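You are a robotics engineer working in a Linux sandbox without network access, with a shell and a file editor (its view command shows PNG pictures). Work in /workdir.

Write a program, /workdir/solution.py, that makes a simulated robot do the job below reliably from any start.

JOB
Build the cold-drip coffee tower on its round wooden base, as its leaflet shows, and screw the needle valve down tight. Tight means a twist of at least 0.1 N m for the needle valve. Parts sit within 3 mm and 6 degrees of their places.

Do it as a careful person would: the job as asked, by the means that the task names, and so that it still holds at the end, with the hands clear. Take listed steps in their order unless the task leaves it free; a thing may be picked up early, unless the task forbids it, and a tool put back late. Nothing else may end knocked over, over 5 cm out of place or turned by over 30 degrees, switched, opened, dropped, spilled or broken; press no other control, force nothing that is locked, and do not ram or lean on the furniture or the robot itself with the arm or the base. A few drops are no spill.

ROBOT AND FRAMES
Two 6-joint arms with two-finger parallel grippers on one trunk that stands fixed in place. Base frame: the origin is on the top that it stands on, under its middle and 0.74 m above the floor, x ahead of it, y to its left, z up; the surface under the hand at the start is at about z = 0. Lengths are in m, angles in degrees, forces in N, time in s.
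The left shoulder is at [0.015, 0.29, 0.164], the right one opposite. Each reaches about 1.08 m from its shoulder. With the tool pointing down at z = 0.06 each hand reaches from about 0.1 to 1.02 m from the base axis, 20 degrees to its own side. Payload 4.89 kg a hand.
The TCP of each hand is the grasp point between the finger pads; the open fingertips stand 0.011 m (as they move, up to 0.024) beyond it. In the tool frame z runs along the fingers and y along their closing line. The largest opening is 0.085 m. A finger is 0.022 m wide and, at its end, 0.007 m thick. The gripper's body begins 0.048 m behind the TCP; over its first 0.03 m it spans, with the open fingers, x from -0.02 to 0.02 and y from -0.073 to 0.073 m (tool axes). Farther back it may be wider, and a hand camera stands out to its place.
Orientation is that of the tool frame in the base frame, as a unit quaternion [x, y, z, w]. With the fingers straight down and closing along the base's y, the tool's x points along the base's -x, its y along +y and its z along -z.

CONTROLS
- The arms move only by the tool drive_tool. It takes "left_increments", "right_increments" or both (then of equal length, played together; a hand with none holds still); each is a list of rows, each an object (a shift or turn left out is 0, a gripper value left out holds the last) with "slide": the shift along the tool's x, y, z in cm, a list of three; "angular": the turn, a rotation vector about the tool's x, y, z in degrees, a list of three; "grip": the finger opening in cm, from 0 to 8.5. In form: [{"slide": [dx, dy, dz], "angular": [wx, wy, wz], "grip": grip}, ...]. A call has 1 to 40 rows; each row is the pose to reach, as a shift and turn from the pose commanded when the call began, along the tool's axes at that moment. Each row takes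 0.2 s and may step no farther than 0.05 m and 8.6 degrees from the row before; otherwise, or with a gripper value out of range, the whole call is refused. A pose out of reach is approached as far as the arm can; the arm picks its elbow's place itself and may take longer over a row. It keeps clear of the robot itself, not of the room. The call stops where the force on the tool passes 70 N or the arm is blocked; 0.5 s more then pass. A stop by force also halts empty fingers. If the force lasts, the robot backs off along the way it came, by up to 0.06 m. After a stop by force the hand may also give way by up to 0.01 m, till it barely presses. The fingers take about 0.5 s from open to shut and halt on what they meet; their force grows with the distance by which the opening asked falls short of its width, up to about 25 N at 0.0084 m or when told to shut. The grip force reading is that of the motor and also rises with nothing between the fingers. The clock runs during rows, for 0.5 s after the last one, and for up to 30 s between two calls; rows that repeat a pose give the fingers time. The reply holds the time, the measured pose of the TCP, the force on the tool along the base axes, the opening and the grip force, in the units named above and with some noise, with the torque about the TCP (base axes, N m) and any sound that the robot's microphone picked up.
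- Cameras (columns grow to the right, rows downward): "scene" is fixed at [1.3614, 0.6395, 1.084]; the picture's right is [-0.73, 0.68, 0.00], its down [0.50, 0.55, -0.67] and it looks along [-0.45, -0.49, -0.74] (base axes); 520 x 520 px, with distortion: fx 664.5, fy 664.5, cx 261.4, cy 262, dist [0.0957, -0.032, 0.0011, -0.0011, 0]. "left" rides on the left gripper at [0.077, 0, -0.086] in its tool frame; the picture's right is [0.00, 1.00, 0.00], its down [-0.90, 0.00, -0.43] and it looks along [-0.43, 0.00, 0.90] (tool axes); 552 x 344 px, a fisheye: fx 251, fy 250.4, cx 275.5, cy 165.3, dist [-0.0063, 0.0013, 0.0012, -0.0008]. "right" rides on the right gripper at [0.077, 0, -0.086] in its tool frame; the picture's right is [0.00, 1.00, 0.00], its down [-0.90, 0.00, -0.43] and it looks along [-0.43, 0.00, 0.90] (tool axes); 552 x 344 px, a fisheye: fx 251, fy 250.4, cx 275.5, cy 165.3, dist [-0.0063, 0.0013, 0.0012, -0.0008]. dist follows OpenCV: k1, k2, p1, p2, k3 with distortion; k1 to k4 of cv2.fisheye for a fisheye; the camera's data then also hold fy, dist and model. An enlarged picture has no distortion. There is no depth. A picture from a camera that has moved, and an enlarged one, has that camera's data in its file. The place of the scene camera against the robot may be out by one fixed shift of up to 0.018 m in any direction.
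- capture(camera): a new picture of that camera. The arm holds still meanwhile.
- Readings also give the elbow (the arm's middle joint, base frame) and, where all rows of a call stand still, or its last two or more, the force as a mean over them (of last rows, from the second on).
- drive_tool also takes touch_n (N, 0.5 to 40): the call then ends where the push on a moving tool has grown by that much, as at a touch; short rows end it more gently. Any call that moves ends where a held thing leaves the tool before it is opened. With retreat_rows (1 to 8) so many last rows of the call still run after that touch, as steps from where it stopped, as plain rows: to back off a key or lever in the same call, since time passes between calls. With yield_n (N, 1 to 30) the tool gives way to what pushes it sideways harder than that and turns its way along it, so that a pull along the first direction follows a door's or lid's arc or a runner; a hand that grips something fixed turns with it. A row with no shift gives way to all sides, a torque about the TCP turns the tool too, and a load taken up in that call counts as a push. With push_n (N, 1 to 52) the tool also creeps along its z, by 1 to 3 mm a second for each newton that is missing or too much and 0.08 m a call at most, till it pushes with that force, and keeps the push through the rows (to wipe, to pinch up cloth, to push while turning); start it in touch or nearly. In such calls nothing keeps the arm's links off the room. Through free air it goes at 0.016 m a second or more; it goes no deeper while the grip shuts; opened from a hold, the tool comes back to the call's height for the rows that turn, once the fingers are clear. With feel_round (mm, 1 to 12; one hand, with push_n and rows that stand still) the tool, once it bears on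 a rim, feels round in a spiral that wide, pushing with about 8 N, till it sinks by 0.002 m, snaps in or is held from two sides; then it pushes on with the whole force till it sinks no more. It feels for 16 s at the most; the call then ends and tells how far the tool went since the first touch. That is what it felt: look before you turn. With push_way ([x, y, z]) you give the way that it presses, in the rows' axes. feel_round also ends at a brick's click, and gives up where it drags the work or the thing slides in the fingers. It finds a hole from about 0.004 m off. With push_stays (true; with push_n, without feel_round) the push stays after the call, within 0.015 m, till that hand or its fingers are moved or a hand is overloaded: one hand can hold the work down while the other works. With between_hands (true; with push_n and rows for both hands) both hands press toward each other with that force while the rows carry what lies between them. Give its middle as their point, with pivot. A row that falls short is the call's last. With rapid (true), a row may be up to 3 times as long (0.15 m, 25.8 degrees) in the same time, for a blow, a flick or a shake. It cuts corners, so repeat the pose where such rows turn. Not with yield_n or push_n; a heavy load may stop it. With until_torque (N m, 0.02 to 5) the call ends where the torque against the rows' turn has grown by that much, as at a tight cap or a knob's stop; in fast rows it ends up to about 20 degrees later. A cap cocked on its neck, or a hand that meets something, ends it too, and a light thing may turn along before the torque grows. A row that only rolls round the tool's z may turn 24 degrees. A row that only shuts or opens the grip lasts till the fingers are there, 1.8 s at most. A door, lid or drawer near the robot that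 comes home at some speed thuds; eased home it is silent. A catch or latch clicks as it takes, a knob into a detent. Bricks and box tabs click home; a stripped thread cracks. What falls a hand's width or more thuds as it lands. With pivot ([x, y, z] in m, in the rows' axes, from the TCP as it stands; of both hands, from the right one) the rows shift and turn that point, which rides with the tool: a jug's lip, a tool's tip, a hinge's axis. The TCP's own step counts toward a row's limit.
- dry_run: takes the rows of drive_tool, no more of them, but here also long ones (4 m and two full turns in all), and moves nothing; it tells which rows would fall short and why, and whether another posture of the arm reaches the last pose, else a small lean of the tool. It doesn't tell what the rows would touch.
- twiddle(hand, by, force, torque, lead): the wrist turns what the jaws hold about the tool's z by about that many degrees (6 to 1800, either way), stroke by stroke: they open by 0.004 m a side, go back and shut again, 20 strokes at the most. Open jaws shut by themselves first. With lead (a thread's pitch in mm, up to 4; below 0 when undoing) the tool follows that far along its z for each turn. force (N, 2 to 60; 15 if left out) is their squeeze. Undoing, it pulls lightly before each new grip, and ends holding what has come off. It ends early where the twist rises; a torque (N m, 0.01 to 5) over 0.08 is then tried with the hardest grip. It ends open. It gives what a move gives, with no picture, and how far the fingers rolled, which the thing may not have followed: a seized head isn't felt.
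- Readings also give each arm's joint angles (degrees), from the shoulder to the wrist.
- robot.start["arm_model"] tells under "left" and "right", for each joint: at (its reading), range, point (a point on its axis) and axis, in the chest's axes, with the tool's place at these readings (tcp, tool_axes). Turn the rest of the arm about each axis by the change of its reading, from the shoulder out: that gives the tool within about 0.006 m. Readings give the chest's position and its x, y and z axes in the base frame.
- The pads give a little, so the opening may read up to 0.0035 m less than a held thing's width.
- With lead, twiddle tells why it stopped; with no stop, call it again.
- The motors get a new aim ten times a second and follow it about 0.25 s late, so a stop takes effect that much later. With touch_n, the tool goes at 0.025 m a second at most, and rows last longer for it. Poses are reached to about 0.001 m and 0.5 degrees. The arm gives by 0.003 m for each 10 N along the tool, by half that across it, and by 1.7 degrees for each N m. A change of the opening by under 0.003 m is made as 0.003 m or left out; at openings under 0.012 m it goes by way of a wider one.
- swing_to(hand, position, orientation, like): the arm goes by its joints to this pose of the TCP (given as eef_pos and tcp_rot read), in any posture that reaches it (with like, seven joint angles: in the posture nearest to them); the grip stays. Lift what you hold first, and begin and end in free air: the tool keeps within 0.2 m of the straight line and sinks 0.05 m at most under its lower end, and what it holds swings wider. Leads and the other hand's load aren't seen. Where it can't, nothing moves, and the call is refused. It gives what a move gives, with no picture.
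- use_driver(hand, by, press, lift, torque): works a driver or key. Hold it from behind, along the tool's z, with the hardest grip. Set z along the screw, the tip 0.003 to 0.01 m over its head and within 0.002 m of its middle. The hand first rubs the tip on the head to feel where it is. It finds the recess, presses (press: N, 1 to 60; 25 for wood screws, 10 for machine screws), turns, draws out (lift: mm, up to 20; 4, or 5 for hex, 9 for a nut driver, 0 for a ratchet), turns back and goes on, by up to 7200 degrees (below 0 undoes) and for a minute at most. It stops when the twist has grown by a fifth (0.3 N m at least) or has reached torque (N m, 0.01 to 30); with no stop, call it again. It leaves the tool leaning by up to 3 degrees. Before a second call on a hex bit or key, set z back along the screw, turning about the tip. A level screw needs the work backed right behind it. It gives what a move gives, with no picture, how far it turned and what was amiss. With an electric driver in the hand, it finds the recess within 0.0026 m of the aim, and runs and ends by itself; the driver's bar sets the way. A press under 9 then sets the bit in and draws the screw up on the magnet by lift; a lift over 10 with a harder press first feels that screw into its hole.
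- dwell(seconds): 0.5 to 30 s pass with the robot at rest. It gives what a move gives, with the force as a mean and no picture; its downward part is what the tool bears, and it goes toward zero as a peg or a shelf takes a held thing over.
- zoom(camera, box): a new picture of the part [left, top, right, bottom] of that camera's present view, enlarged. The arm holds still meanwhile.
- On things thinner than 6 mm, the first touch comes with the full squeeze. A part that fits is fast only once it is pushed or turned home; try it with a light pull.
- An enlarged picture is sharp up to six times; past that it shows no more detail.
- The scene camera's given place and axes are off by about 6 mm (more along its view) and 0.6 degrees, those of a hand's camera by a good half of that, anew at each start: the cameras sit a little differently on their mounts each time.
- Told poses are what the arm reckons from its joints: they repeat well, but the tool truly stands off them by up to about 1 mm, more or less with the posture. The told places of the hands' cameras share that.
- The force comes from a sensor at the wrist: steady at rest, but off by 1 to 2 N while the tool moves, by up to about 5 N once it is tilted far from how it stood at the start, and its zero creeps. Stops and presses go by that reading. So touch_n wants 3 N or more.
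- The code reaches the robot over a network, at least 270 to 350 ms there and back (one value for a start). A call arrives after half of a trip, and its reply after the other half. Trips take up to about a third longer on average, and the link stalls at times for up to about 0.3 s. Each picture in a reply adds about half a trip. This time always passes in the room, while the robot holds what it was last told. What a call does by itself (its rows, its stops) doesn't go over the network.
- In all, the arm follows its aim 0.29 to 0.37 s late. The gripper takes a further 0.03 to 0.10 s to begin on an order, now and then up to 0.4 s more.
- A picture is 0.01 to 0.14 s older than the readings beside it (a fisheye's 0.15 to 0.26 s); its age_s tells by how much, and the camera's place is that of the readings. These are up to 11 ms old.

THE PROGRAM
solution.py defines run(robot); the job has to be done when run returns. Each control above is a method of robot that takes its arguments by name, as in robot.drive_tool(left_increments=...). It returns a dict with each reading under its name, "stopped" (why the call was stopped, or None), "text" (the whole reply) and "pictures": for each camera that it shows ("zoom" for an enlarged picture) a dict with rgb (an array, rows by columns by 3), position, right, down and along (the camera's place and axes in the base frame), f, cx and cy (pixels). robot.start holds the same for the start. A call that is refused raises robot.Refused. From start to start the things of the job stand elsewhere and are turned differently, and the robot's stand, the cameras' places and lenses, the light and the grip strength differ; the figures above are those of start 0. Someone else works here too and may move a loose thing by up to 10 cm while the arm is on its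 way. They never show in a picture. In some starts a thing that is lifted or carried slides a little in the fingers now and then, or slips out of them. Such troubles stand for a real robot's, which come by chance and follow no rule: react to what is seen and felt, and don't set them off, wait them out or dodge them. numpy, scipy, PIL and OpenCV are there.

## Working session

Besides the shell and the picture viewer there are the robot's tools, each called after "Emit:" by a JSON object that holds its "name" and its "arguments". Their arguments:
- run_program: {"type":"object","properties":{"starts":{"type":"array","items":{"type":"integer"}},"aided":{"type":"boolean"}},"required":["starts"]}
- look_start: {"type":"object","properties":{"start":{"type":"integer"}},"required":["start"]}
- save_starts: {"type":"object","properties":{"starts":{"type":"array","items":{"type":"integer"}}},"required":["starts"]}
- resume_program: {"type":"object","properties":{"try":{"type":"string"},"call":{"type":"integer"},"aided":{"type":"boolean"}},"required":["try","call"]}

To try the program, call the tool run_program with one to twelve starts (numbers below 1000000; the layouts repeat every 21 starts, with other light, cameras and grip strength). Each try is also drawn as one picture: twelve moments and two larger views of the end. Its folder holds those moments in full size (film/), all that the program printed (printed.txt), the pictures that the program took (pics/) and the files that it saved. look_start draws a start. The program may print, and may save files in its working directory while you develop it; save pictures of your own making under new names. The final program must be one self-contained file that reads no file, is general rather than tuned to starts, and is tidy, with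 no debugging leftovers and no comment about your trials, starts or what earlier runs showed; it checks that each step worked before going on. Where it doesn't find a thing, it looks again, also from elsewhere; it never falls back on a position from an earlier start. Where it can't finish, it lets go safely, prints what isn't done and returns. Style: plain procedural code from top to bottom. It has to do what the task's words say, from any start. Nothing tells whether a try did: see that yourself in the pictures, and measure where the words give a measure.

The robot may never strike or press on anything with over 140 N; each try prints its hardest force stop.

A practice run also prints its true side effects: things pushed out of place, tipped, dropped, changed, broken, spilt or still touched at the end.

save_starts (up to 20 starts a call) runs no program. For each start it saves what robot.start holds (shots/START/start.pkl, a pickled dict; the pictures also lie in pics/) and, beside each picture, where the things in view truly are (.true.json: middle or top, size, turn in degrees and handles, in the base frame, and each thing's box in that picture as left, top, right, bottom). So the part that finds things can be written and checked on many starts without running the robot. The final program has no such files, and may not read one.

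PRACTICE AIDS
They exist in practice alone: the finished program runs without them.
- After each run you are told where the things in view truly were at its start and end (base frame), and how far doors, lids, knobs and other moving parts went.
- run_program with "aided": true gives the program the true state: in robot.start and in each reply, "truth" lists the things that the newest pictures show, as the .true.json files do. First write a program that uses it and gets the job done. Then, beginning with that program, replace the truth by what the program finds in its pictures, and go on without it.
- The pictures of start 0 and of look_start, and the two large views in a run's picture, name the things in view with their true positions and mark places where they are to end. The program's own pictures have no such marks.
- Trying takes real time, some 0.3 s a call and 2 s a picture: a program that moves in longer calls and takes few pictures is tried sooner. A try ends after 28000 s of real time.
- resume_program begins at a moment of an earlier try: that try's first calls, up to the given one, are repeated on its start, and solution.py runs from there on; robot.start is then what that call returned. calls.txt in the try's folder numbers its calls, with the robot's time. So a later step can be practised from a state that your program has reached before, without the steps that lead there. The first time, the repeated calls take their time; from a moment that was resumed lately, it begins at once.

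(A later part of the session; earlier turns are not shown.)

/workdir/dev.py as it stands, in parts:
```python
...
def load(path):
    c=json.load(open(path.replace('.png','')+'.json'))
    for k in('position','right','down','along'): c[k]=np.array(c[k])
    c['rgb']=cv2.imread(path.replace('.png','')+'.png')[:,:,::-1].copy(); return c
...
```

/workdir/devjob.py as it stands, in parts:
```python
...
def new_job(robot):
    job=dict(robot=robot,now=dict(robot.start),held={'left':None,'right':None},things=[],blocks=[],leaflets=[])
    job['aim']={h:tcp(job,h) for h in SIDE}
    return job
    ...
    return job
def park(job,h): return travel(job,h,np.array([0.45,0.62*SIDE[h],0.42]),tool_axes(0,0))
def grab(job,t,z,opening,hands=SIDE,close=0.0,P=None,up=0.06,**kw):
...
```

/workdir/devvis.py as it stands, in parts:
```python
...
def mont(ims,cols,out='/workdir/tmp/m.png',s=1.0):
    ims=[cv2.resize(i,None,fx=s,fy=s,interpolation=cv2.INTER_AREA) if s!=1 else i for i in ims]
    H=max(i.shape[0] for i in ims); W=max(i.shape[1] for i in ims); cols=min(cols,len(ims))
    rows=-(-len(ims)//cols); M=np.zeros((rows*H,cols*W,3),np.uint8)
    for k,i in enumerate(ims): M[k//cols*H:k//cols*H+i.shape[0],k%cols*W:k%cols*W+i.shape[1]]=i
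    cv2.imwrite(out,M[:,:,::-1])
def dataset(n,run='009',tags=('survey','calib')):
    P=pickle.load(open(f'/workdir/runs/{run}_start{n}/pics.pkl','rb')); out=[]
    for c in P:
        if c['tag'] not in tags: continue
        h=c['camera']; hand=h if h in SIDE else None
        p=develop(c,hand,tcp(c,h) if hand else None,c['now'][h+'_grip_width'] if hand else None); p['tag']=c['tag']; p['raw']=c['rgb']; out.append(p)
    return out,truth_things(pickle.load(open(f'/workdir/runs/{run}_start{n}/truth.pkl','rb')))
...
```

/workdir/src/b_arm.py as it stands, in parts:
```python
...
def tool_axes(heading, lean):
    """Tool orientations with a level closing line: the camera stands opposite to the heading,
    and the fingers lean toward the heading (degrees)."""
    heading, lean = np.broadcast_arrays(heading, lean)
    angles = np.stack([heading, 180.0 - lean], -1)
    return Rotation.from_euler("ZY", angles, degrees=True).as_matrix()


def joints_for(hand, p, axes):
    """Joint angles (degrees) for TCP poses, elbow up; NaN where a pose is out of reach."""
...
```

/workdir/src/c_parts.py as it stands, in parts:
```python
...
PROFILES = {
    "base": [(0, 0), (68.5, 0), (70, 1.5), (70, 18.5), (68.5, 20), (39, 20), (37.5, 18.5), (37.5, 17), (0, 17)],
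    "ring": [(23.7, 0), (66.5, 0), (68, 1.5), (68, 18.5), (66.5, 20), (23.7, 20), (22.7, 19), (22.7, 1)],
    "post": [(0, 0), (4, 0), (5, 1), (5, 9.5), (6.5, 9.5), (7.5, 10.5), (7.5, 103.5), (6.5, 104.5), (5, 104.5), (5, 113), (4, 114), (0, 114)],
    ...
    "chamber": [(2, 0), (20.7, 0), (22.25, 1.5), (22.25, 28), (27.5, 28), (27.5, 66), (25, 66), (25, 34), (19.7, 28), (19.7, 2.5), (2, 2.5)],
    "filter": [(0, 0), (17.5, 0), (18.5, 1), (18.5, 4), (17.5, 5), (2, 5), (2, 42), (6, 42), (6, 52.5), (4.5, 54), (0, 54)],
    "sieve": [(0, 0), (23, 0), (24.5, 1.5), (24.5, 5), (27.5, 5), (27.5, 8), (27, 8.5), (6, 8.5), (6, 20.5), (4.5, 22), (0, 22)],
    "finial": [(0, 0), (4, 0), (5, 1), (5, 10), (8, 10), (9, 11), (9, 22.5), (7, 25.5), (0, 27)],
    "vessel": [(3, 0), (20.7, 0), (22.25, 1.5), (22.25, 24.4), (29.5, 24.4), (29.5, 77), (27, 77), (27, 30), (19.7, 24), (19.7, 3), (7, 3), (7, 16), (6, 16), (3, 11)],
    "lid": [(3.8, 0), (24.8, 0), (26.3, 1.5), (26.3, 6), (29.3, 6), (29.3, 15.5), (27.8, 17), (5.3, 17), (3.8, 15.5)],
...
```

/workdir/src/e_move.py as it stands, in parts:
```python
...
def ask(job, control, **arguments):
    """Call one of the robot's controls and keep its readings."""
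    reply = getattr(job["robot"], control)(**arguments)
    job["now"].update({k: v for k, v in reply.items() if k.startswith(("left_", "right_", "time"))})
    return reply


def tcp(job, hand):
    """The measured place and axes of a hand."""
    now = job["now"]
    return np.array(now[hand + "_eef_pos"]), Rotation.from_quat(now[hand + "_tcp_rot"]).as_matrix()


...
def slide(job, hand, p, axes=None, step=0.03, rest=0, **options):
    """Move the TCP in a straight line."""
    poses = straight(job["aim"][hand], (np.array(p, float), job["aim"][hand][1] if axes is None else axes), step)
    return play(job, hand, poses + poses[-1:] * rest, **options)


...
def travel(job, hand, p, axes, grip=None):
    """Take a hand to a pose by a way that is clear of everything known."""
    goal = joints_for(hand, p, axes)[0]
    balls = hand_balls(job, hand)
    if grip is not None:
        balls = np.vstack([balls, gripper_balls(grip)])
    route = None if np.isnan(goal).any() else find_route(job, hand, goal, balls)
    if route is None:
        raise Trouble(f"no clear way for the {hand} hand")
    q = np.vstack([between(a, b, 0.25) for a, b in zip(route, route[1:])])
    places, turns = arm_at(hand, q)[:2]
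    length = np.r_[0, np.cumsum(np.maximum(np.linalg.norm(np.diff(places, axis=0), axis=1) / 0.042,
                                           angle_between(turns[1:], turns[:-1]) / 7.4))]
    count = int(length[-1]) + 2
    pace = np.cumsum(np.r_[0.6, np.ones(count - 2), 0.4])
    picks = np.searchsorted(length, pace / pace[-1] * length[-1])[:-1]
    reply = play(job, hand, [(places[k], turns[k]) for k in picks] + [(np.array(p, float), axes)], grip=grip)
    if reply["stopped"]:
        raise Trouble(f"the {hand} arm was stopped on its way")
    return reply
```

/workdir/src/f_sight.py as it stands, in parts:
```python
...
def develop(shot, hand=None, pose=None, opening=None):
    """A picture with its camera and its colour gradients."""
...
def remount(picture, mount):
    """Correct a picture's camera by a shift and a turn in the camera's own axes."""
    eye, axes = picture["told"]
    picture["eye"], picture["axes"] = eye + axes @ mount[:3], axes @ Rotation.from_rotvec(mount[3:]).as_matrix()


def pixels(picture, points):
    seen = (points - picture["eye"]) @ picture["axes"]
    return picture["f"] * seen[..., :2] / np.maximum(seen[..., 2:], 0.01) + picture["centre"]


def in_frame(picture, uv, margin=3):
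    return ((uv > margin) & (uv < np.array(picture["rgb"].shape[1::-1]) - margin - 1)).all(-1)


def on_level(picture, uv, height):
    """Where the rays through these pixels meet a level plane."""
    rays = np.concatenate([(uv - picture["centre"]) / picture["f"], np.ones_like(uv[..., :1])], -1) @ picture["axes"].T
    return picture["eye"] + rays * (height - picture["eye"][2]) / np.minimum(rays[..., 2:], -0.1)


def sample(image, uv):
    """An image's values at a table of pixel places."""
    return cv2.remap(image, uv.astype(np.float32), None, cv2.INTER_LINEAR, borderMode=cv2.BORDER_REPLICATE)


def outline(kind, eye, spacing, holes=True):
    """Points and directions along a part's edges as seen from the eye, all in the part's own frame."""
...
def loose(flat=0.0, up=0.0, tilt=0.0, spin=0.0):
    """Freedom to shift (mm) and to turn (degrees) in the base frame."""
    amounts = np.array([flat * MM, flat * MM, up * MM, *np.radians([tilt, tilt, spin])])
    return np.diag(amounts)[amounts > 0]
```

```bash
cd /workdir && cat >> src/f_sight.py <<'E'


def edge_maps(picture, blur):
    """For eight directions: how near each pixel lies to a clear edge with that normal."""
    du, dv = picture["slopes"]
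    a, b = (du * du - dv * dv).sum(-1), 2 * (du * dv).sum(-1)
    size, angle = np.hypot(a, b), np.arctan2(b, a) / 2
    grid, step = np.stack(np.meshgrid(*map(np.arange, size.shape[::-1])), -1), np.stack([np.cos(angle), np.sin(angle)], -1)
    clear = size / (size + 3.0**2) * (size >= sample(size, grid + step)) * (size >= sample(size, grid - step))
    maps = []
    for k in range(8):
        fitting = (clear * np.maximum(np.cos(2 * angle - k * np.pi / 4), 0)**2).astype(np.float32)
        spread = [share * cv2.dilate(fitting, cv2.getStructuringElement(cv2.MORPH_ELLIPSE, (2 * round(far * blur) + 1,) * 2))
                  for far, share in ((0.5, 1.0), (1.0, 0.65), (1.5, 0.3))]
        spread = np.max(spread, 0)
        maps.append(np.pad(spread - 0.7 * cv2.blur(spread, (int(12 * blur),) * 2), 1, constant_values=0.1))
    return np.array(maps)


def scan(picture, model, places, step):
    """How well a part's edges would agree with a picture at each of many places of its foot."""
    if "maps" not in picture:
        picture["maps"] = edge_maps(picture, step * picture["f"] / np.linalg.norm(picture["eye"] - places.mean(0)))
    scores, limits = np.zeros(len(places)), np.array(picture["maps"].shape[:0:-1]) - 1
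    _, tiles = np.unique((places[:, :2] // 0.06) @ [1, 100], return_inverse=True)
    for tile in range(tiles.max() + 1):
        members = np.flatnonzero(tiles == tile)
        middle = places[members].mean(0)
        points, ways = outline(model["kind"], (picture["eye"] - middle) @ model["axes"], RADIUS[model["kind"]]**0.5 / 40, False)
        keep = np.linspace(0, len(points) - 1, min(len(points), 64)).astype(int)
        points, ways = points[keep] @ model["axes"].T, ways[keep] @ model["axes"].T
        along = pixels(picture, middle + points + 0.0005 * ways) - pixels(picture, middle + points)
        bins = np.round(np.arctan2(along[:, 1], along[:, 0]) / np.pi * 8 + 4).astype(int) % 8
        uv = np.clip(pixels(picture, places[members, None] + points) + 1.5, 0, limits).astype(int)
        scores[members] = picture["maps"][bins, uv[..., 1], uv[..., 0]].mean(1)
    return scores


def peaks(places, scores, apart, count):
    """The best places, no two of them close together."""
    found, scores = [], scores.copy()
    while len(found) < count and scores.max(initial=0) > 0.15:
        found.append(scores.argmax())
        scores[np.linalg.norm(places - places[found[-1]], axis=1) < apart] = 0
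    return found
E
cat > tmp/v3.py <<'E'
from devvis import *
M=pickle.load(open('tmp/mounts.pkl','rb'))
FOOT={'post':0.013,'needle':0.005}
def grid(p,z,step):
    c=on_level(p,np.array([[0,0],[552,0],[0,552],[552,552.]]),z+0.015)
    lo,hi=np.maximum(c.min(0)[:2],[0.6,-0.7]),np.minimum(c.max(0)[:2],[1.1,0.75])
    X,Y=np.meshgrid(np.arange(lo[0],hi[0],step),np.arange(lo[1],hi[1],step)); G=np.c_[X.ravel(),Y.ravel(),np.full(X.size,z)]
    return G[in_frame(p,pixels(p,G+[0,0,0.015]))]
if __name__=='__main__':
  ALL={}
  for n in (0,1,5,9,11,13,18,19):
    P,T=dataset(n); t0=time.time(); C=[]
    for i,p in enumerate(P):
        remount(p,M[n,p['hand']])
        if p['tag']!='survey': continue
        for kind in PROFILES:
            G=grid(p,FOOT.get(kind,0),0.002); s=scan(p,dict(kind=kind,axes=np.eye(3)),G,0.002)
            for k in peaks(G,s,0.012,10 if kind=='post' else 4): C.append((kind,i,G[k],s[k]))
    print(n,round(time.time()-t0,1),len(C))
    for kind in PROFILES:
        cs=sorted([c for c in C if c[0]==kind],key=lambda c:-c[3]); out=[]; seen=[]
        for c in cs:
            if any(np.linalg.norm(c[2]-s)<0.006 for s in seen): continue
            seen.append(c[2]); near=[t['kind'] for t in T if np.linalg.norm((t['foot']-c[2])[:2])<0.005]
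            out.append(f"{c[3]:.2f}{'*' if near==[kind] else near[0][:3] if near else ''}")
        print('  ',kind,' '.join(out[:9 if kind=='post' else 5]),cs[0][2][:2].round(3) if kind in('sieve','lid','vessel','needle') else '')
    ALL[n]=C
  pickle.dump(ALL,open('tmp/cands.pkl','wb'))
E
time ./py tmp/v3.py
```

```text
0 12.2 396
   base 0.53* 0.28rin 0.22rin 0.20 0.19 
   ring 0.51* 0.47* 0.21 0.20bas 0.20 
   post 0.52* 0.50* 0.49* 0.49* 0.47* 0.44* 0.43 0.41 0.37 
   carafe 0.61* 0.31 0.26 0.24 0.21 
   funnel 0.68* 0.46 0.45 0.43 0.42 
   chamber 0.57* 0.40 0.38 0.34 0.33 
   filter 0.62* 0.33 0.32 0.32 0.31 
   sieve 0.45 0.38 0.35 0.35 0.35 [ 0.935 -0.214]
   finial 0.63* 0.61* 0.57 0.54 0.52 
   vessel 0.50 0.34 0.28 0.28 0.24 [ 0.738 -0.436]
   lid 0.51 0.40 0.39 0.38 0.38fun [ 0.816 -0.338]
   needle 0.56 0.31fin 0.31fin 0.30 0.29 [ 0.73  -0.151]
1 13.1 431
   base 0.54* 0.28rin 0.24 0.23rin 0.21 
   ring 0.52* 0.44* 0.24 0.24bas 0.23cha 
   post 0.49* 0.48* 0.48* 0.46* 0.42* 0.41* 0.38 0.33 0.29 
   carafe 0.61* 0.40cha 0.30 0.27 0.22 
   funnel 0.57 0.50* 0.49cha 0.45 0.41 
   chamber 0.50* 0.42 0.37 0.35 0.32 
   filter 0.57* 0.32 0.31 0.29 0.29 
   sieve 0.52 0.38 0.37 0.37 0.34fun [ 0.988 -0.008]
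   finial 0.60* 0.59* 0.47 0.47 0.44 
   vessel 0.56 0.33 0.31 0.26cha 0.26 [1.048 0.184]
   lid 0.58 0.41 0.39cha 0.39 0.36fun [ 0.894 -0.046]
   needle 0.37 0.34 0.34 0.31 0.31 [0.788 0.072]
5 13.1 401
   base 0.52* 0.22rin 0.20rin 0.18 0.17 
   ring 0.45* 0.43* 0.26 0.24bas 0.18 
   post 0.55* 0.53* 0.50* 0.49* 0.44* 0.44* 0.38 0.37 0.35 
   carafe 0.58* 0.32 0.31 0.22 0.22 
   funnel 0.69* 0.56 0.54 0.45 0.41 
   chamber 0.53* 0.42 0.39 0.36 0.32 
   filter 0.65* 0.36 0.36 0.35 0.33 
   sieve 0.53 0.39 0.37 0.35 0.34 [0.951 0.036]
   finial 0.61 0.61* 0.59* 0.55* 0.53 
   vessel 0.42 0.38 0.30 0.24 0.23cha [ 0.698 -0.027]
   lid 0.56 0.45 0.44fun 0.43 0.41 [ 0.908 -0.226]
   needle 0.55 0.35 0.32 0.31 0.30 [ 0.73  -0.152]
9 14.0 419
   base 0.54* 0.29rin 0.25rin 0.21 0.19 
   ring 0.55* 0.53* 0.27 0.21cha 0.21 
   post 0.52* 0.51* 0.50* 0.50* 0.43* 0.40* 0.40 0.39 0.36 
   carafe 0.51* 0.34 0.30 0.30 0.27 
   funnel 0.67* 0.51 0.51 0.42 0.36 
   chamber 0.52* 0.37 0.35 0.35 0.33 
   filter 0.59* 0.37 0.34 0.33 0.30 
   sieve 0.47 0.40 0.38fun 0.38 0.37 [ 0.951 -0.083]
   finial 0.69* 0.64* 0.59* 0.55 0.49 
   vessel 0.46 0.28cha 0.26 0.24 0.24 [ 0.877 -0.182]
   lid 0.60 0.42 0.42 0.39fun 0.38 [0.983 0.166]
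   needle 0.49 0.32 0.32 0.32 0.32 [0.78 0.03]
11 13.8 415
   base 0.57* 0.25rin 0.23rin 0.19 0.17 
   ring 0.57* 0.42* 0.33bas 0.24 0.20 
   post 0.55* 0.52* 0.51* 0.49* 0.48* 0.46* 0.40 0.37 0.36 
   carafe 0.55* 0.32 0.31 0.24 0.22 
   funnel 0.70* 0.51 0.43 0.42 0.39 
   chamber 0.39 0.39 0.38* 0.32 0.29 
   filter 0.67* 0.39 0.34 0.33 0.33 
   sieve 0.52 0.40 0.38 0.38 0.37 [ 0.808 -0.351]
   finial 0.60* 0.58 0.58* 0.58* 0.56 
   vessel 0.49 0.37 0.31 0.25 0.24 [ 0.89  -0.333]
   lid 0.57 0.43 0.38 0.37fun 0.30 [ 0.752 -0.056]
   needle 0.64 0.36 0.35 0.33 0.30 [ 0.732 -0.144]
13 14.6 395
   base 0.51* 0.23rin 0.22rin 0.17 0.17 
   ring 0.48* 0.39* 0.21 0.21bas 0.18 
   post 0.56* 0.54* 0.52* 0.52* 0.46* 0.45* 0.39 0.35 0.34 
   carafe 0.62* 0.32 0.30 0.21 0.21 
   funnel 0.63* 0.54 0.37 0.33 0.31cha 
   chamber 0.41 0.40 0.37 0.37* 0.34 
   filter 0.54* 0.36 0.34 0.32 0.30 
   sieve 0.58 0.41 0.39 0.38 0.37 [ 0.857 -0.325]
   finial 0.58* 0.57 0.57* 0.54 0.53* 
   vessel 0.50 0.27 0.25 0.25 0.24 [0.948 0.183]
   lid 0.51 0.45fun 0.44 0.35 0.31 [ 0.861 -0.239]
   needle 0.53 0.30 0.30 0.30 0.28 [ 0.746 -0.091]
18 14.7 403
   base 0.60* 0.29rin 0.19rin 0.18 0.18 
   ring 0.53* 0.43* 0.25 0.22bas 0.20 
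   post 0.57* 0.56* 0.56* 0.54* 0.53* 0.49* 0.36 0.36 0.33 
   carafe 0.58* 0.29 0.28 0.26 0.24 
   funnel 0.67* 0.40cha 0.39 0.39 0.35 
   chamber 0.48* 0.40 0.35 0.34 0.32 
   filter 0.62* 0.35 0.32 0.30 0.29 
   sieve 0.45 0.39 0.35 0.33 0.32 [ 0.944 -0.209]
   finial 0.67* 0.60* 0.57* 0.52 0.44 
   vessel 0.45 0.28 0.25 0.24 0.24 [0.746 0.165]
   lid 0.65 0.38fun 0.38 0.34 0.34 [ 0.993 -0.017]
   needle 0.55 0.36 0.34 0.31 0.30 [0.784 0.002]
19 14.8 410
   base 0.54* 0.27rin 0.25rin 0.22 0.19 
   ring 0.54* 0.53* 0.28 0.20 0.20bas 
   post 0.51* 0.51* 0.50* 0.49* 0.46* 0.41 0.39* 0.37 0.34 
   carafe 0.54* 0.34 0.27 0.25 0.25 
   funnel 0.62* 0.47 0.41 0.39cha 0.38 
   chamber 0.57* 0.47 0.31 0.30 0.30 
   filter 0.59* 0.31 0.30 0.30 0.29 
   sieve 0.45 0.37 0.36 0.35 0.35 [ 1.012 -0.135]
   finial 0.59* 0.53* 0.49 0.49 0.47 
   vessel 0.45 0.30 0.29 0.24 0.23 [ 0.862 -0.04 ]
   lid 0.57 0.39 0.38fun 0.37 0.33 [ 0.795 -0.288]
   needle 0.46 0.37fin 0.34 0.34 0.34 [ 0.78  -0.004]
real	1m52.103s
user	1m50.588s
sys	0m0.905s
```

```bash
cd /workdir && cat > tmp/v4.py <<'E'
from devvis import *
M=pickle.load(open('tmp/mounts.pkl','rb')); ALL=pickle.load(open('tmp/cands.pkl','rb'))
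def scene(n):
    P,T=dataset(n); TR=pickle.load(open(f'runs/009_start{n}/truth.pkl','rb'))
    T=[t for t,r in zip(T,TR) if r.get('tilt',0)<20]
    for kind in('sieve','vessel','lid','needle'):
        c=max([c for c in ALL[n] if c[0]==kind],key=lambda c:c[3]); T.append(dict(kind=kind,foot=c[2].copy(),axes=np.eye(3)))
    for p in P: remount(p,M[n,p['hand']])
    return P,T
if __name__=='__main__':
  H={}; OBS=[]
  for n in (0,1,5,9,11,13,18,19):
    P,T=scene(n)
    for ip,p in enumerate(P):
        for t in T:
            if not in_frame(p,pixels(p,t['foot']+[0,0,0.015])): continue
            O=[o for o in T if o is not t]; f=fit(p,t,loose(1.0,0,1 if t['kind']=='needle' else 0,0),O)
            if f['agree']<0.35 or f['in_view']<0.6: continue
            kind=t['kind']; OBS.append((n,ip,kind,f['foot'],f['axes']))
            R=np.arange(1,RADIUS[kind]*1000+3,0.2); Z=np.arange(-3,HEIGHT[kind]*1000+5,0.4)
            if kind in('post','needle'): continue
            if kind in('base','ring'): R=R[((R>20)&(R<42))|(R>63)]
            a=np.linspace(0,2*np.pi,24,endpoint=False)
            r,z,aa=np.meshgrid(R*MM,Z*MM,a); pts=np.stack([r*np.cos(aa),r*np.sin(aa),z],-1)+f['foot']
            uv=pixels(p,pts); al=pixels(p,pts+0.0005*np.stack([-np.sin(aa),np.cos(aa),0*aa],-1))-uv; nn=al[...,::-1]*[1,-1]/np.linalg.norm(al,axis=-1)[...,None]
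            sh=uv.shape[:-1]; u2=uv.reshape(sh[0],-1,2)
            du,dv=(sample(s,u2).reshape(*sh,3) for s in p['slopes']); g=np.linalg.norm(du*nn[...,:1]+dv*nn[...,1:],axis=-1)
            g=g/(np.sqrt((g**2).mean())+1)
            H.setdefault(kind,[R,Z,0]); H[kind][2]=H[kind][2]+np.sqrt(g).mean(-1)
  pickle.dump((H,OBS),open('tmp/hough.pkl','wb'))
E
time ./py tmp/v4.py; cat > tmp/v5.py <<'E'
from devvis import *
H,OBS=pickle.load(open('tmp/hough.pkl','rb')); ims=[]
for kind,(R,Z,A) in H.items():
    A=(A-A.min())/(A.max()-A.min()); k=8 if Z[-1]<40 else 6
    RR=np.arange(R[0],R[-1],1/k); 
    im=cv2.resize((A[::-1]*255).astype(np.uint8),(int(len(R)*0.2*k),int(len(Z)*0.4*k)),interpolation=cv2.INTER_CUBIC); im=cv2.applyColorMap(im,cv2.COLORMAP_INFERNO)[:,:,::-1].copy()
    pr=np.array([[(np.interp(r,R,np.arange(len(R)))+0.5)*0.2*k,(Z[-1]+0.2-z)*k] for r,z in PROFILES[kind]]); cv2.polylines(im,[(pr*16).astype(np.int32)],True,(0,255,0),1,cv2.LINE_AA,4); cv2.putText(im,kind,(2,12),0,0.5,(255,255,255),1); ims.append(im)
    mx=(A==ndimage.maximum_filter(A,(9,9)))&(A>0.45); print(kind,[(round(R[j],1),round(Z[i],1),round(A[i,j],2)) for i,j in zip(*np.nonzero(mx))].__repr__().replace('np.float64','').replace('np.float32','').replace('(','').replace(')',''))
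mont(ims,5,s=1.3)
E
./py tmp/v5.py
```

```text
ring [23.4, 18.6, 1.0, 67.8, 18.6, 0.55, 66.6, 21.0, 0.55]
carafe [33.0, 7.4, 0.64, 36.0, 23.4, 0.54, 19.2, 58.6, 0.69, 20.0, 71.4, 0.93, 22.8, 72.2, 1.0]
funnel [3.8, 1.0, 1.0, 27.2, 15.8, 0.87]
chamber [21.6, -0.6, 0.67, 19.8, 4.2, 0.55, 2.2, 4.6, 0.82, 25.8, 17.0, 0.64, 22.8, 27.8, 0.52, 27.4, 29.0, 0.71, 19.4, 30.2, 0.55, 24.4, 35.8, 0.59, 21.4, 44.2, 0.45, 20.2, 44.6, 0.46, 27.6, 65.8, 1.0]
base [36.8, 16.6, 1.0, 68.6, 20.2, 0.65, 38.2, 20.6, 0.92]
finial [9.2, 13.0, 0.67, 9.2, 20.6, 0.66, 7.6, 25.4, 1.0]
vessel [6.0, 3.8, 0.7, 3.2, 14.2, 1.0, 7.8, 15.8, 1.0, 1.0, 22.2, 0.82, 29.2, 25.0, 0.46, 2.2, 29.8, 0.75, 26.4, 32.2, 0.47, 28.0, 73.0, 0.47, 29.4, 76.2, 0.47]
lid [3.8, 15.0, 1.0, 29.4, 15.0, 0.63]
filter [18.4, 3.4, 1.0, 2.4, 30.6, 0.62, 6.2, 41.8, 0.88, 6.6, 51.4, 0.73]
sieve [1.0, -1.0, 0.54, 5.8, 7.0, 0.61, 27.4, 8.2, 1.0, 6.2, 19.0, 0.45]
real	0m49.624s
user	0m48.380s
sys	0m1.299s
```

View /workdir/tmp/m.png

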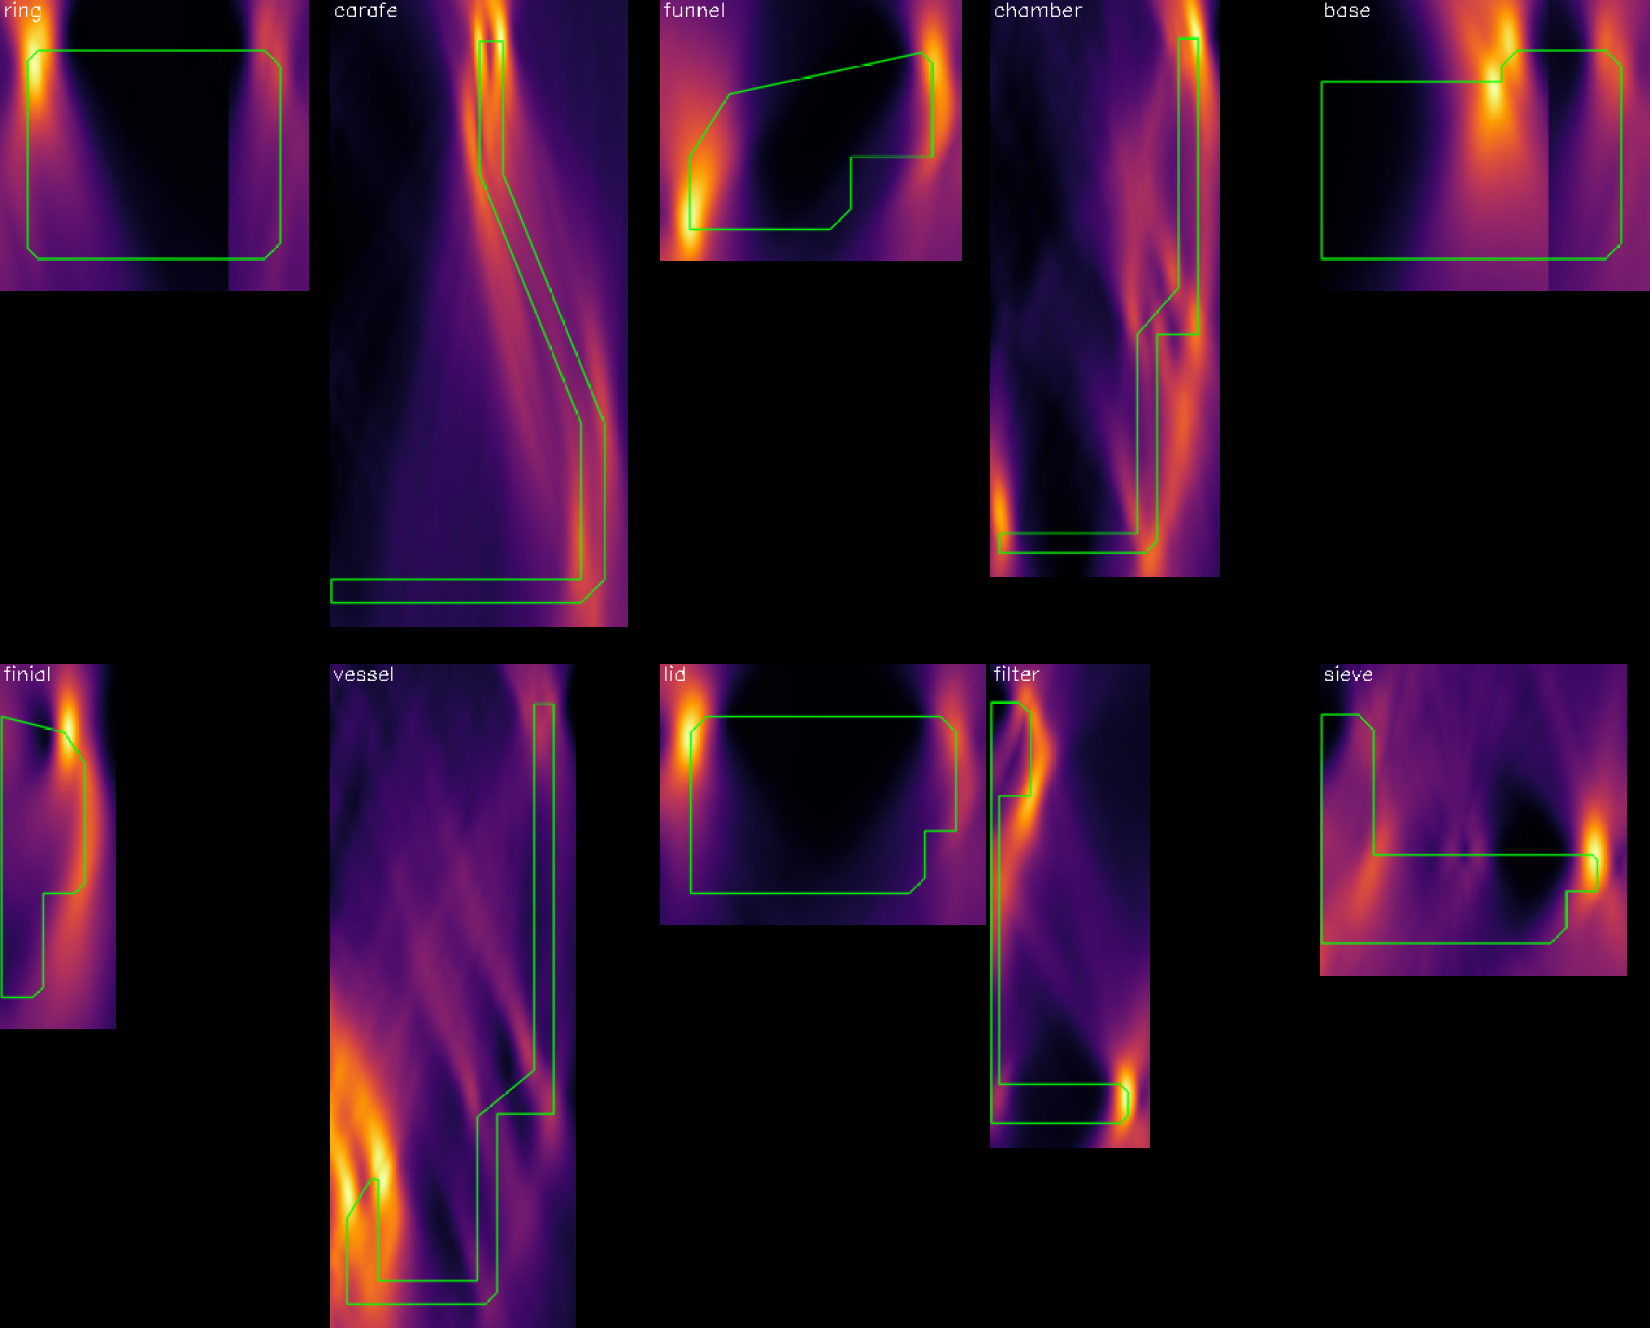

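```bash
cd /workdir && python3 - <<'E'
s=open('src/c_parts.py').read()
s=s.replace("(39, 20), (37.5, 18.5), (37.5, 17)","(38.3, 20), (36.8, 18.5), (36.8, 17)")
s=s.replace('[(23.7, 0), (66.5, 0), (68, 1.5), (68, 18.5), (66.5, 20), (23.7, 20), (22.7, 19), (22.7, 1)]','[(24.5, 0), (66.5, 0), (68, 1.5), (68, 18.5), (66.5, 20), (24.5, 20), (23.2, 18.5), (23.2, 1.5)]')
s=s.replace("(7, 3), (7, 16), (6, 16), (3, 11)]","(7.5, 3), (7.5, 16), (6.5, 16), (3, 13)]")
s=s.replace("(9, 22.5), (7, 25.5), (0, 27)]","(9, 22), (7.4, 25.5), (0, 27)]")
s=s.replace("(18.5, 4), (17.5, 5), (2, 5), (2, 42), (6, 42), (6, 52.5), (4.5, 54)","(18.5, 3.5), (17.8, 4.2), (2, 4.2), (2, 42), (6.3, 42), (6.3, 52.5), (4.8, 54)")
open('src/c_parts.py','w').write(s)
E
cat > tmp/v6.py <<'E'
from devvis import *
import sys; sys.path.insert(0,'tmp')
from v4 import scene
from v3 import grid
H,OBS=pickle.load(open('tmp/hough.pkl','rb'))
SK={'base':(20,17),'ring':(40,20),'post':(3,95),'carafe':(14,40),'funnel':(18,14),'chamber':(14,40),'filter':(11,4),'sieve':(21,8),'finial':(4,20),'vessel':(17,45),'lid':(17,17),'needle':(6,90)}
S={}
for n in (0,1,5,9,11,13,18,19):
    P,T=scene(n); tabs=[]
    for ip,p in enumerate(P):
        G=grid(p,0,0.006); G=G[(G[:,0]>0.68)&(G[:,0]<1.02)&(G[:,1]>-0.5)&(G[:,1]<0.6)]
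        c=sample(p['rgb'],pixels(p,G)[None])[0]+8; f=np.c_[np.log(c.mean(1)),np.log(c[:,0]/c[:,1]),np.log(c[:,1]/c[:,2])]
        tab=np.median(f,0); tabs.append(tab)
        for n2,ip2,kind,foot,axes in OBS:
            if (n2,ip2)!=(n,ip): continue
            a=np.linspace(0,6.28,12,endpoint=False); r,z=SK[kind]; pts=foot+np.c_[r*np.cos(a),r*np.sin(a),z+0*a]*MM
            c=sample(p['rgb'],pixels(p,pts)[None])[0]+8; f=np.c_[np.log(c.mean(1)),np.log(c[:,0]/c[:,1]),np.log(c[:,1]/c[:,2])]
            S.setdefault(kind,[]).append(np.median(f,0)-tab)
    tabs=np.array(tabs); print(n,[ (np.exp(t[:,0]).min().round(),np.exp(t[:,0]).max().round(),t[:,1:].min(0).round(2),t[:,1:].max(0).round(2)) for t in(tabs[:7],tabs[7:])].__repr__().replace('np.float32','').replace('array','').replace(', dtype=float32',''))
for k,v in S.items():
    v=np.array(v); print(k,len(v),'min',v.min(0).round(2),'2%',np.percentile(v,3,0).round(2),'med',np.median(v,0).round(2),'98%',np.percentile(v,97,0).round(2),'max',v.max(0).round(2))
E
./py tmp/v6.py
```

```text
0 [((109.0), (158.0), ([-0.01, -0.02]), ([-0.01, -0.02])), ((151.0), (165.0), ([-0.04, -0.06]), ([-0.03, -0.05]))]
1 [((138.0), (176.0), ([-0.01,  0.01]), ([-0.01,  0.02])), ((137.0), (168.0), ([-0.02,  0.  ]), ([-0.  ,  0.03]))]
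5 [((169.0), (234.0), ([-0.01, -0.03]), ([-0.01, -0.03])), ((132.0), (149.0), ([ 0.03, -0.01]), ([0.04, 0.  ]))]
9 [((131.0), (176.0), ([0.07, 0.1 ]), ([0.08, 0.11])), ((184.0), (220.0), ([0.08, 0.08]), ([0.09, 0.11]))]
11 [((166.0), (193.0), ([ 0.04, -0.06]), ([ 0.05, -0.06])), ((147.0), (167.0), ([0.03, 0.02]), ([0.04, 0.03]))]
13 [((147.0), (168.0), ([0.03, 0.06]), ([0.04, 0.06])), ((155.0), (176.0), ([0.03, 0.02]), ([0.05, 0.04]))]
18 [((151.0), (174.0), ([0.02, 0.01]), ([0.03, 0.01])), ((162.0), (188.0), ([0.01, 0.01]), ([0.02, 0.04]))]
19 [((159.0), (194.0), ([0.02, 0.02]), ([0.03, 0.03])), ((157.0), (171.0), ([0.01, 0.01]), ([0.03, 0.04]))]
ring 44 min [-0.55  0.11  0.05] 2% [-0.49  0.13  0.06] med [-0.31  0.26  0.18] 98% [0.08 0.36 0.32] max [0.14 0.39 0.36]
carafe 32 min [ 0.06 -0.04 -0.02] 2% [ 0.09 -0.04 -0.01] med [ 0.13 -0.02 -0.  ] 98% [ 0.27 -0.02  0.  ] max [ 0.27 -0.02  0.  ]
funnel 38 min [ 0.12 -0.08 -0.1 ] 2% [ 0.19 -0.08 -0.09] med [ 0.4  -0.01  0.  ] 98% [0.54 0.01 0.06] max [0.55 0.01 0.06]
chamber 39 min [-0.45  0.13  0.24] 2% [-0.44  0.13  0.24] med [-0.31  0.18  0.34] 98% [-0.11  0.29  0.67] max [-0.04  0.29  0.76]
base 63 min [ 0.04 -0.08  0.19] 2% [ 0.08 -0.03  0.2 ] med [0.21 0.19 0.26] 98% [0.31 0.23 0.3 ] max [0.33 0.23 0.3 ]
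finial 92 min [-0.34  0.1   0.81] 2% [-0.3   0.15  1.01] med [-0.16  0.22  1.23] 98% [-0.05  0.24  1.45] max [-0.05  0.24  1.58]
post 139 min [-0.72  0.06  0.33] 2% [-0.67  0.17  0.38] med [-0.02  0.26  0.48] 98% [0.16 0.33 0.84] max [0.26 0.36 0.98]
vessel 27 min [-0.33 -0.26 -0.21] 2% [-0.32 -0.2  -0.18] med [-0.15 -0.1  -0.09] 98% [ 0.05 -0.09 -0.07] max [ 0.05 -0.08 -0.07]
lid 33 min [ 0.15 -0.08 -0.  ] 2% [ 0.15 -0.08 -0.  ] med [0.27 0.12 0.18] 98% [0.37 0.15 0.22] max [0.38 0.15 0.23]
needle 32 min [-0.36 -0.03  0.57] 2% [-0.36 -0.    0.66] med [-0.21  0.23  1.38] 98% [0.09 0.25 1.58] max [0.12 0.25 1.62]
filter 40 min [ 0.18 -0.08 -0.1 ] 2% [ 0.18 -0.08 -0.09] med [ 0.4  -0.02 -0.  ] 98% [0.54 0.01 0.03] max [0.54 0.01 0.03]
sieve 13 min [ 0.12 -0.03 -0.03] 2% [ 0.14 -0.03 -0.03] med [ 0.37 -0.02 -0.02] 98% [0.49 0.   0.02] max [0.51 0.01 0.03]
```

```bash
cd /workdir && cat > tmp/m2.py <<'E'
from devvis import *
ims=[]
for n in (0,5,9,11):
    S=pickle.load(open(f'shots/{n}/start.pkl','rb'))['pictures']
    P=[c for c in pickle.load(open(f'runs/009_start{n}/pics.pkl','rb')) if c['tag']=='raw']
    ims+=[S['scene']['rgb'],np.vstack([S['left']['rgb'][:260],S['right']['rgb'][:260]]),np.vstack([cv2.resize(c['rgb'],None,fx=0.755,fy=0.755,interpolation=cv2.INTER_AREA) for c in P])]
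mont(ims,3,s=0.95)
E
./py tmp/m2.py
```

```text
(no output)
```

View /workdir/tmp/m.png

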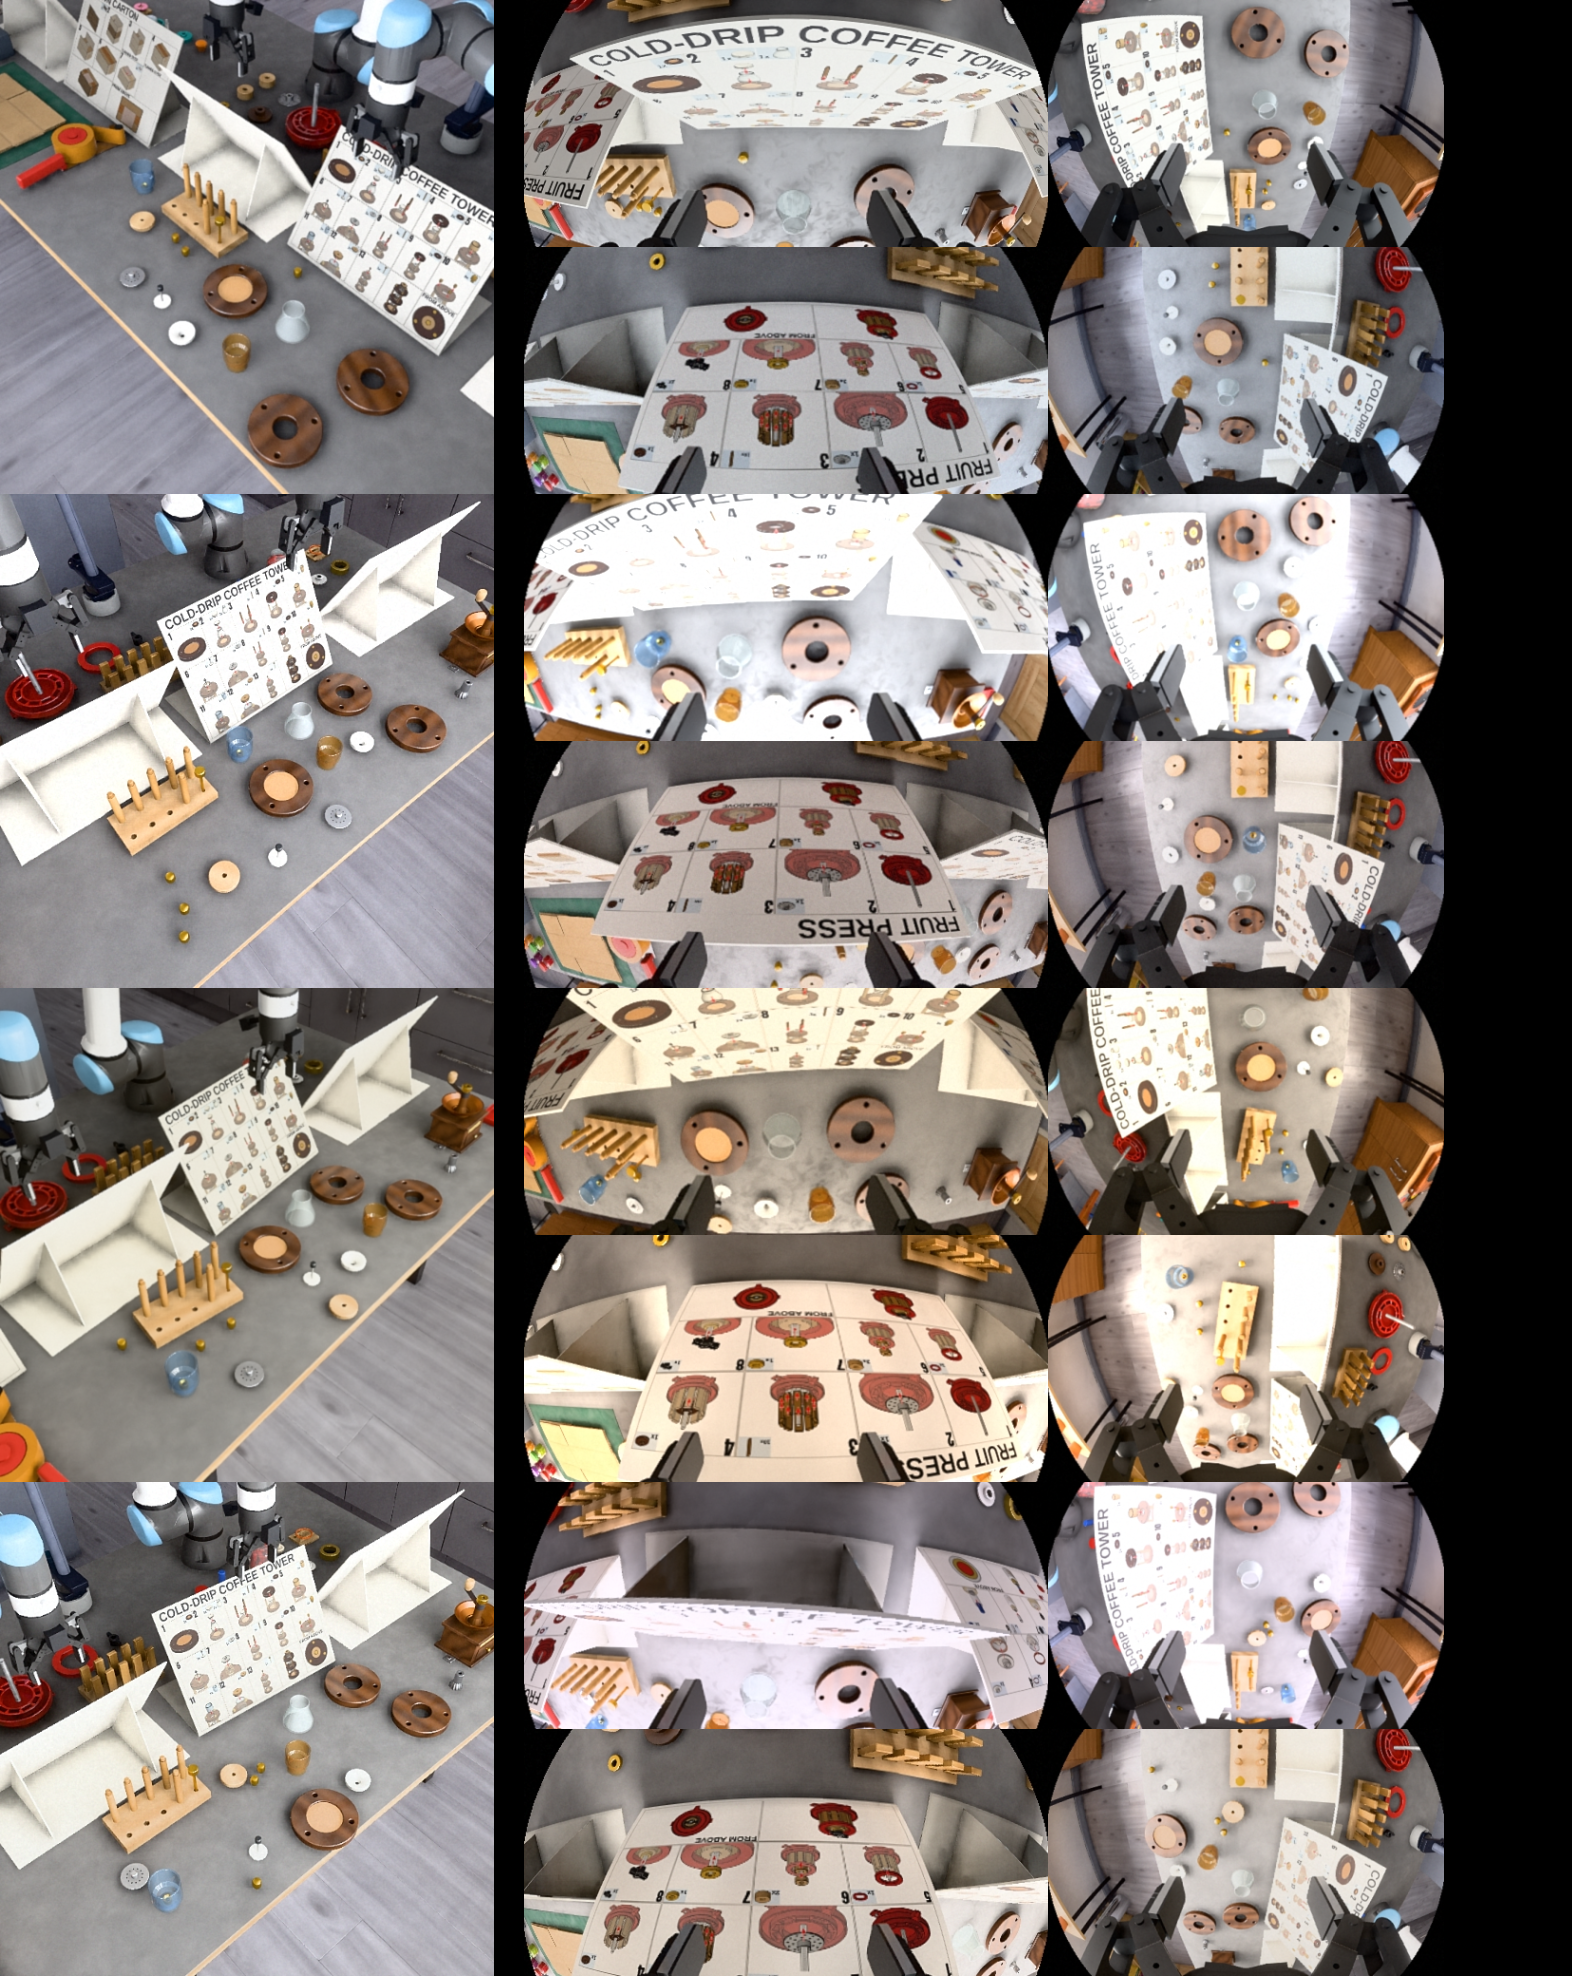

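```bash
cd /workdir && cat > src/g_look.py <<'E'


def look(job, hand, target, radius):
    """An enlarged picture from a hand's camera, round a point."""
    lens, (p, axes) = job["robot"].start["pictures"][hand], tcp(job, hand)
    seen = (target - p - axes @ CAMERA_IN_TOOL) @ axes @ CAMERA_AXES
    off_axis = np.hypot(*seen[:2]) + 1e-9
    middle = lens["f"] * np.arctan2(off_axis, seen[2]) * seen[:2] / off_axis + [lens["cx"], lens["cy"]]
    size = np.array(lens["rgb"].shape[1::-1])
    half = np.clip(lens["f"] * np.arctan(radius / np.linalg.norm(seen)), 40, [215, size[1] / 2])
    middle = np.clip(middle, half, size - half)
    reply = ask(job, "zoom", camera=hand, box=[*(middle - half).tolist(), *(middle + half).tolist()])
    picture = develop(reply["pictures"]["zoom"], hand, tcp(job, hand), job["now"][hand + "_grip_width"])
    remount(picture, job["mount"][hand])
    return picture
E
python3 - <<'E'
s=open('src/e_move.py').read()
s=s.replace("+ [(np.array(p, float), axes)], grip=grip)","+ [(np.array(p, float), axes)] * 2, grip=grip)")
open('src/e_move.py','w').write(s)
s=open('devjob.py').read()
s=s.replace("leaflets=[])\n    job['aim']","leaflets=[],mount={h:np.zeros(6) for h in SIDE})\n    job['aim']")
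s=s.replace("def park(job,h)","def park0(job,h)")
open('devjob.py','w').write(s)
E
cat > tmp/s1.py <<'E'
from devjob import *
job=dict(now={'left_joint angles':[-20,-20,0,100,95,90,0],'right_joint angles':[-20,-20,0,100,95,90,0]},held={'left':None,'right':None},things=[],leaflets=[],blocks=[dict(foot=np.array([0.8,0,0]),axes=np.eye(3),block=(0.8,2.4,0.27))])
for h,s in SIDE.items():
  for x,y,z,hd,ln in[(0.5,0.5,0.55,0,-10),(0.45,0.5,0.55,170,-10),(0.45,0.1,0.55,170,-10),(0.5,0.1,0.55,0,-10),(0.77,0.5,0.37,-160,-12),(0.78,0.3,0.37,0,3),(0.76,0.1,0.37,115,-12),(0.76,0.1,0.37,-115,-12),(0.76,0.0,0.37,-115,-12),(0.76,-0.1,0.37,-115,-12),(0.76,0.0,0.37,115,-12)]:
    q=joints_for(h,np.array([x,y*s,z]),tool_axes(hd*s,ln)); print(h,x,y,z,hd,ln,q.round())
  break
E
./py tmp/s1.py
```

```text
left 0.5 0.5 0.55 0 -10 [[-25.   6.  50.  47.  94. -25.]]
left 0.45 0.5 0.55 170 -10 [[-36. -14.  73.  66.  83. 134.]]
left 0.45 0.1 0.55 170 -10 [[  25.    0.   62.   72.   93. -165.]]
left 0.5 0.1 0.55 0 -10 [[20. 22. 29. 42. 87. 20.]]
left 0.77 0.5 0.37 -160 -12 [[nan nan nan nan nan nan]]
left 0.78 0.3 0.37 0 3 [[-1. 31. 47. 81. 90. -1.]]
left 0.76 0.1 0.37 115 -12 [[ 11.  34.  45.  86.  80. 127.]]
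left 0.76 0.1 0.37 -115 -12 [[ 18.  43.  28.  72. 102. -97.]]
left 0.76 0.0 0.37 -115 -12 [[nan nan nan nan nan nan]]
left 0.76 -0.1 0.37 -115 -12 [[nan nan nan nan nan nan]]
left 0.76 0.0 0.37 115 -12 [[ 19.  43.  29.  81.  81. 135.]]
```

```bash
cd /workdir && cat > solution.py <<'E'
import sys; sys.path.insert(0,'/workdir')
from devjob import *
def park(job,h): travel(job,h,np.array([0.42,0.62*SIDE[h],0.46]),tool_axes(0,0))
def run(robot):
    job=new_job(robot); pickle.dump(robot.start['truth'],open('truth.pkl','wb'))
    job['blocks']=[dict(foot=np.array([0.8,0,0]),axes=np.eye(3),block=(0.8,2.4,0.27))]
    for h in SIDE: slide(job,h,tcp(job,h)[0]*[1,1,0]+[0,0,0.42])
    park(job,'right'); P=[]
    def z(h,T,r,tag):
        p=look(job,h,np.array(T),r); p['tag']=tag; p['rgb']=p['rgb'].astype(np.float16); del p['slopes']; P.append(p)
    for h,ys,highs in(('left',(0.1,0.3,0.5),(0.6,0.2)),('right',(-0.08,-0.2,-0.35),(-0.5,-0.15))):
        s=SIDE[h]
        for y,(x,hd,ln) in zip(ys,((0.76,-115,-12),(0.78,0,3),(0.77,150,-12))):
            travel(job,h,np.array([x,y,0.37]),tool_axes(hd*s,ln))
            for X in (0.75,0.96):
                for Y in (y-0.12,y+0.12): z(h,(X,Y,0),0.16,'survey')
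        for y in highs:
            travel(job,h,np.array([0.55,y,0.55]),tool_axes(0,-5)); z(h,(0.55,y,0.15),0.6,'high')
        park(job,h)
    pickle.dump(P,open('pics.pkl','wb'))
E
```

```text
(no output)
```

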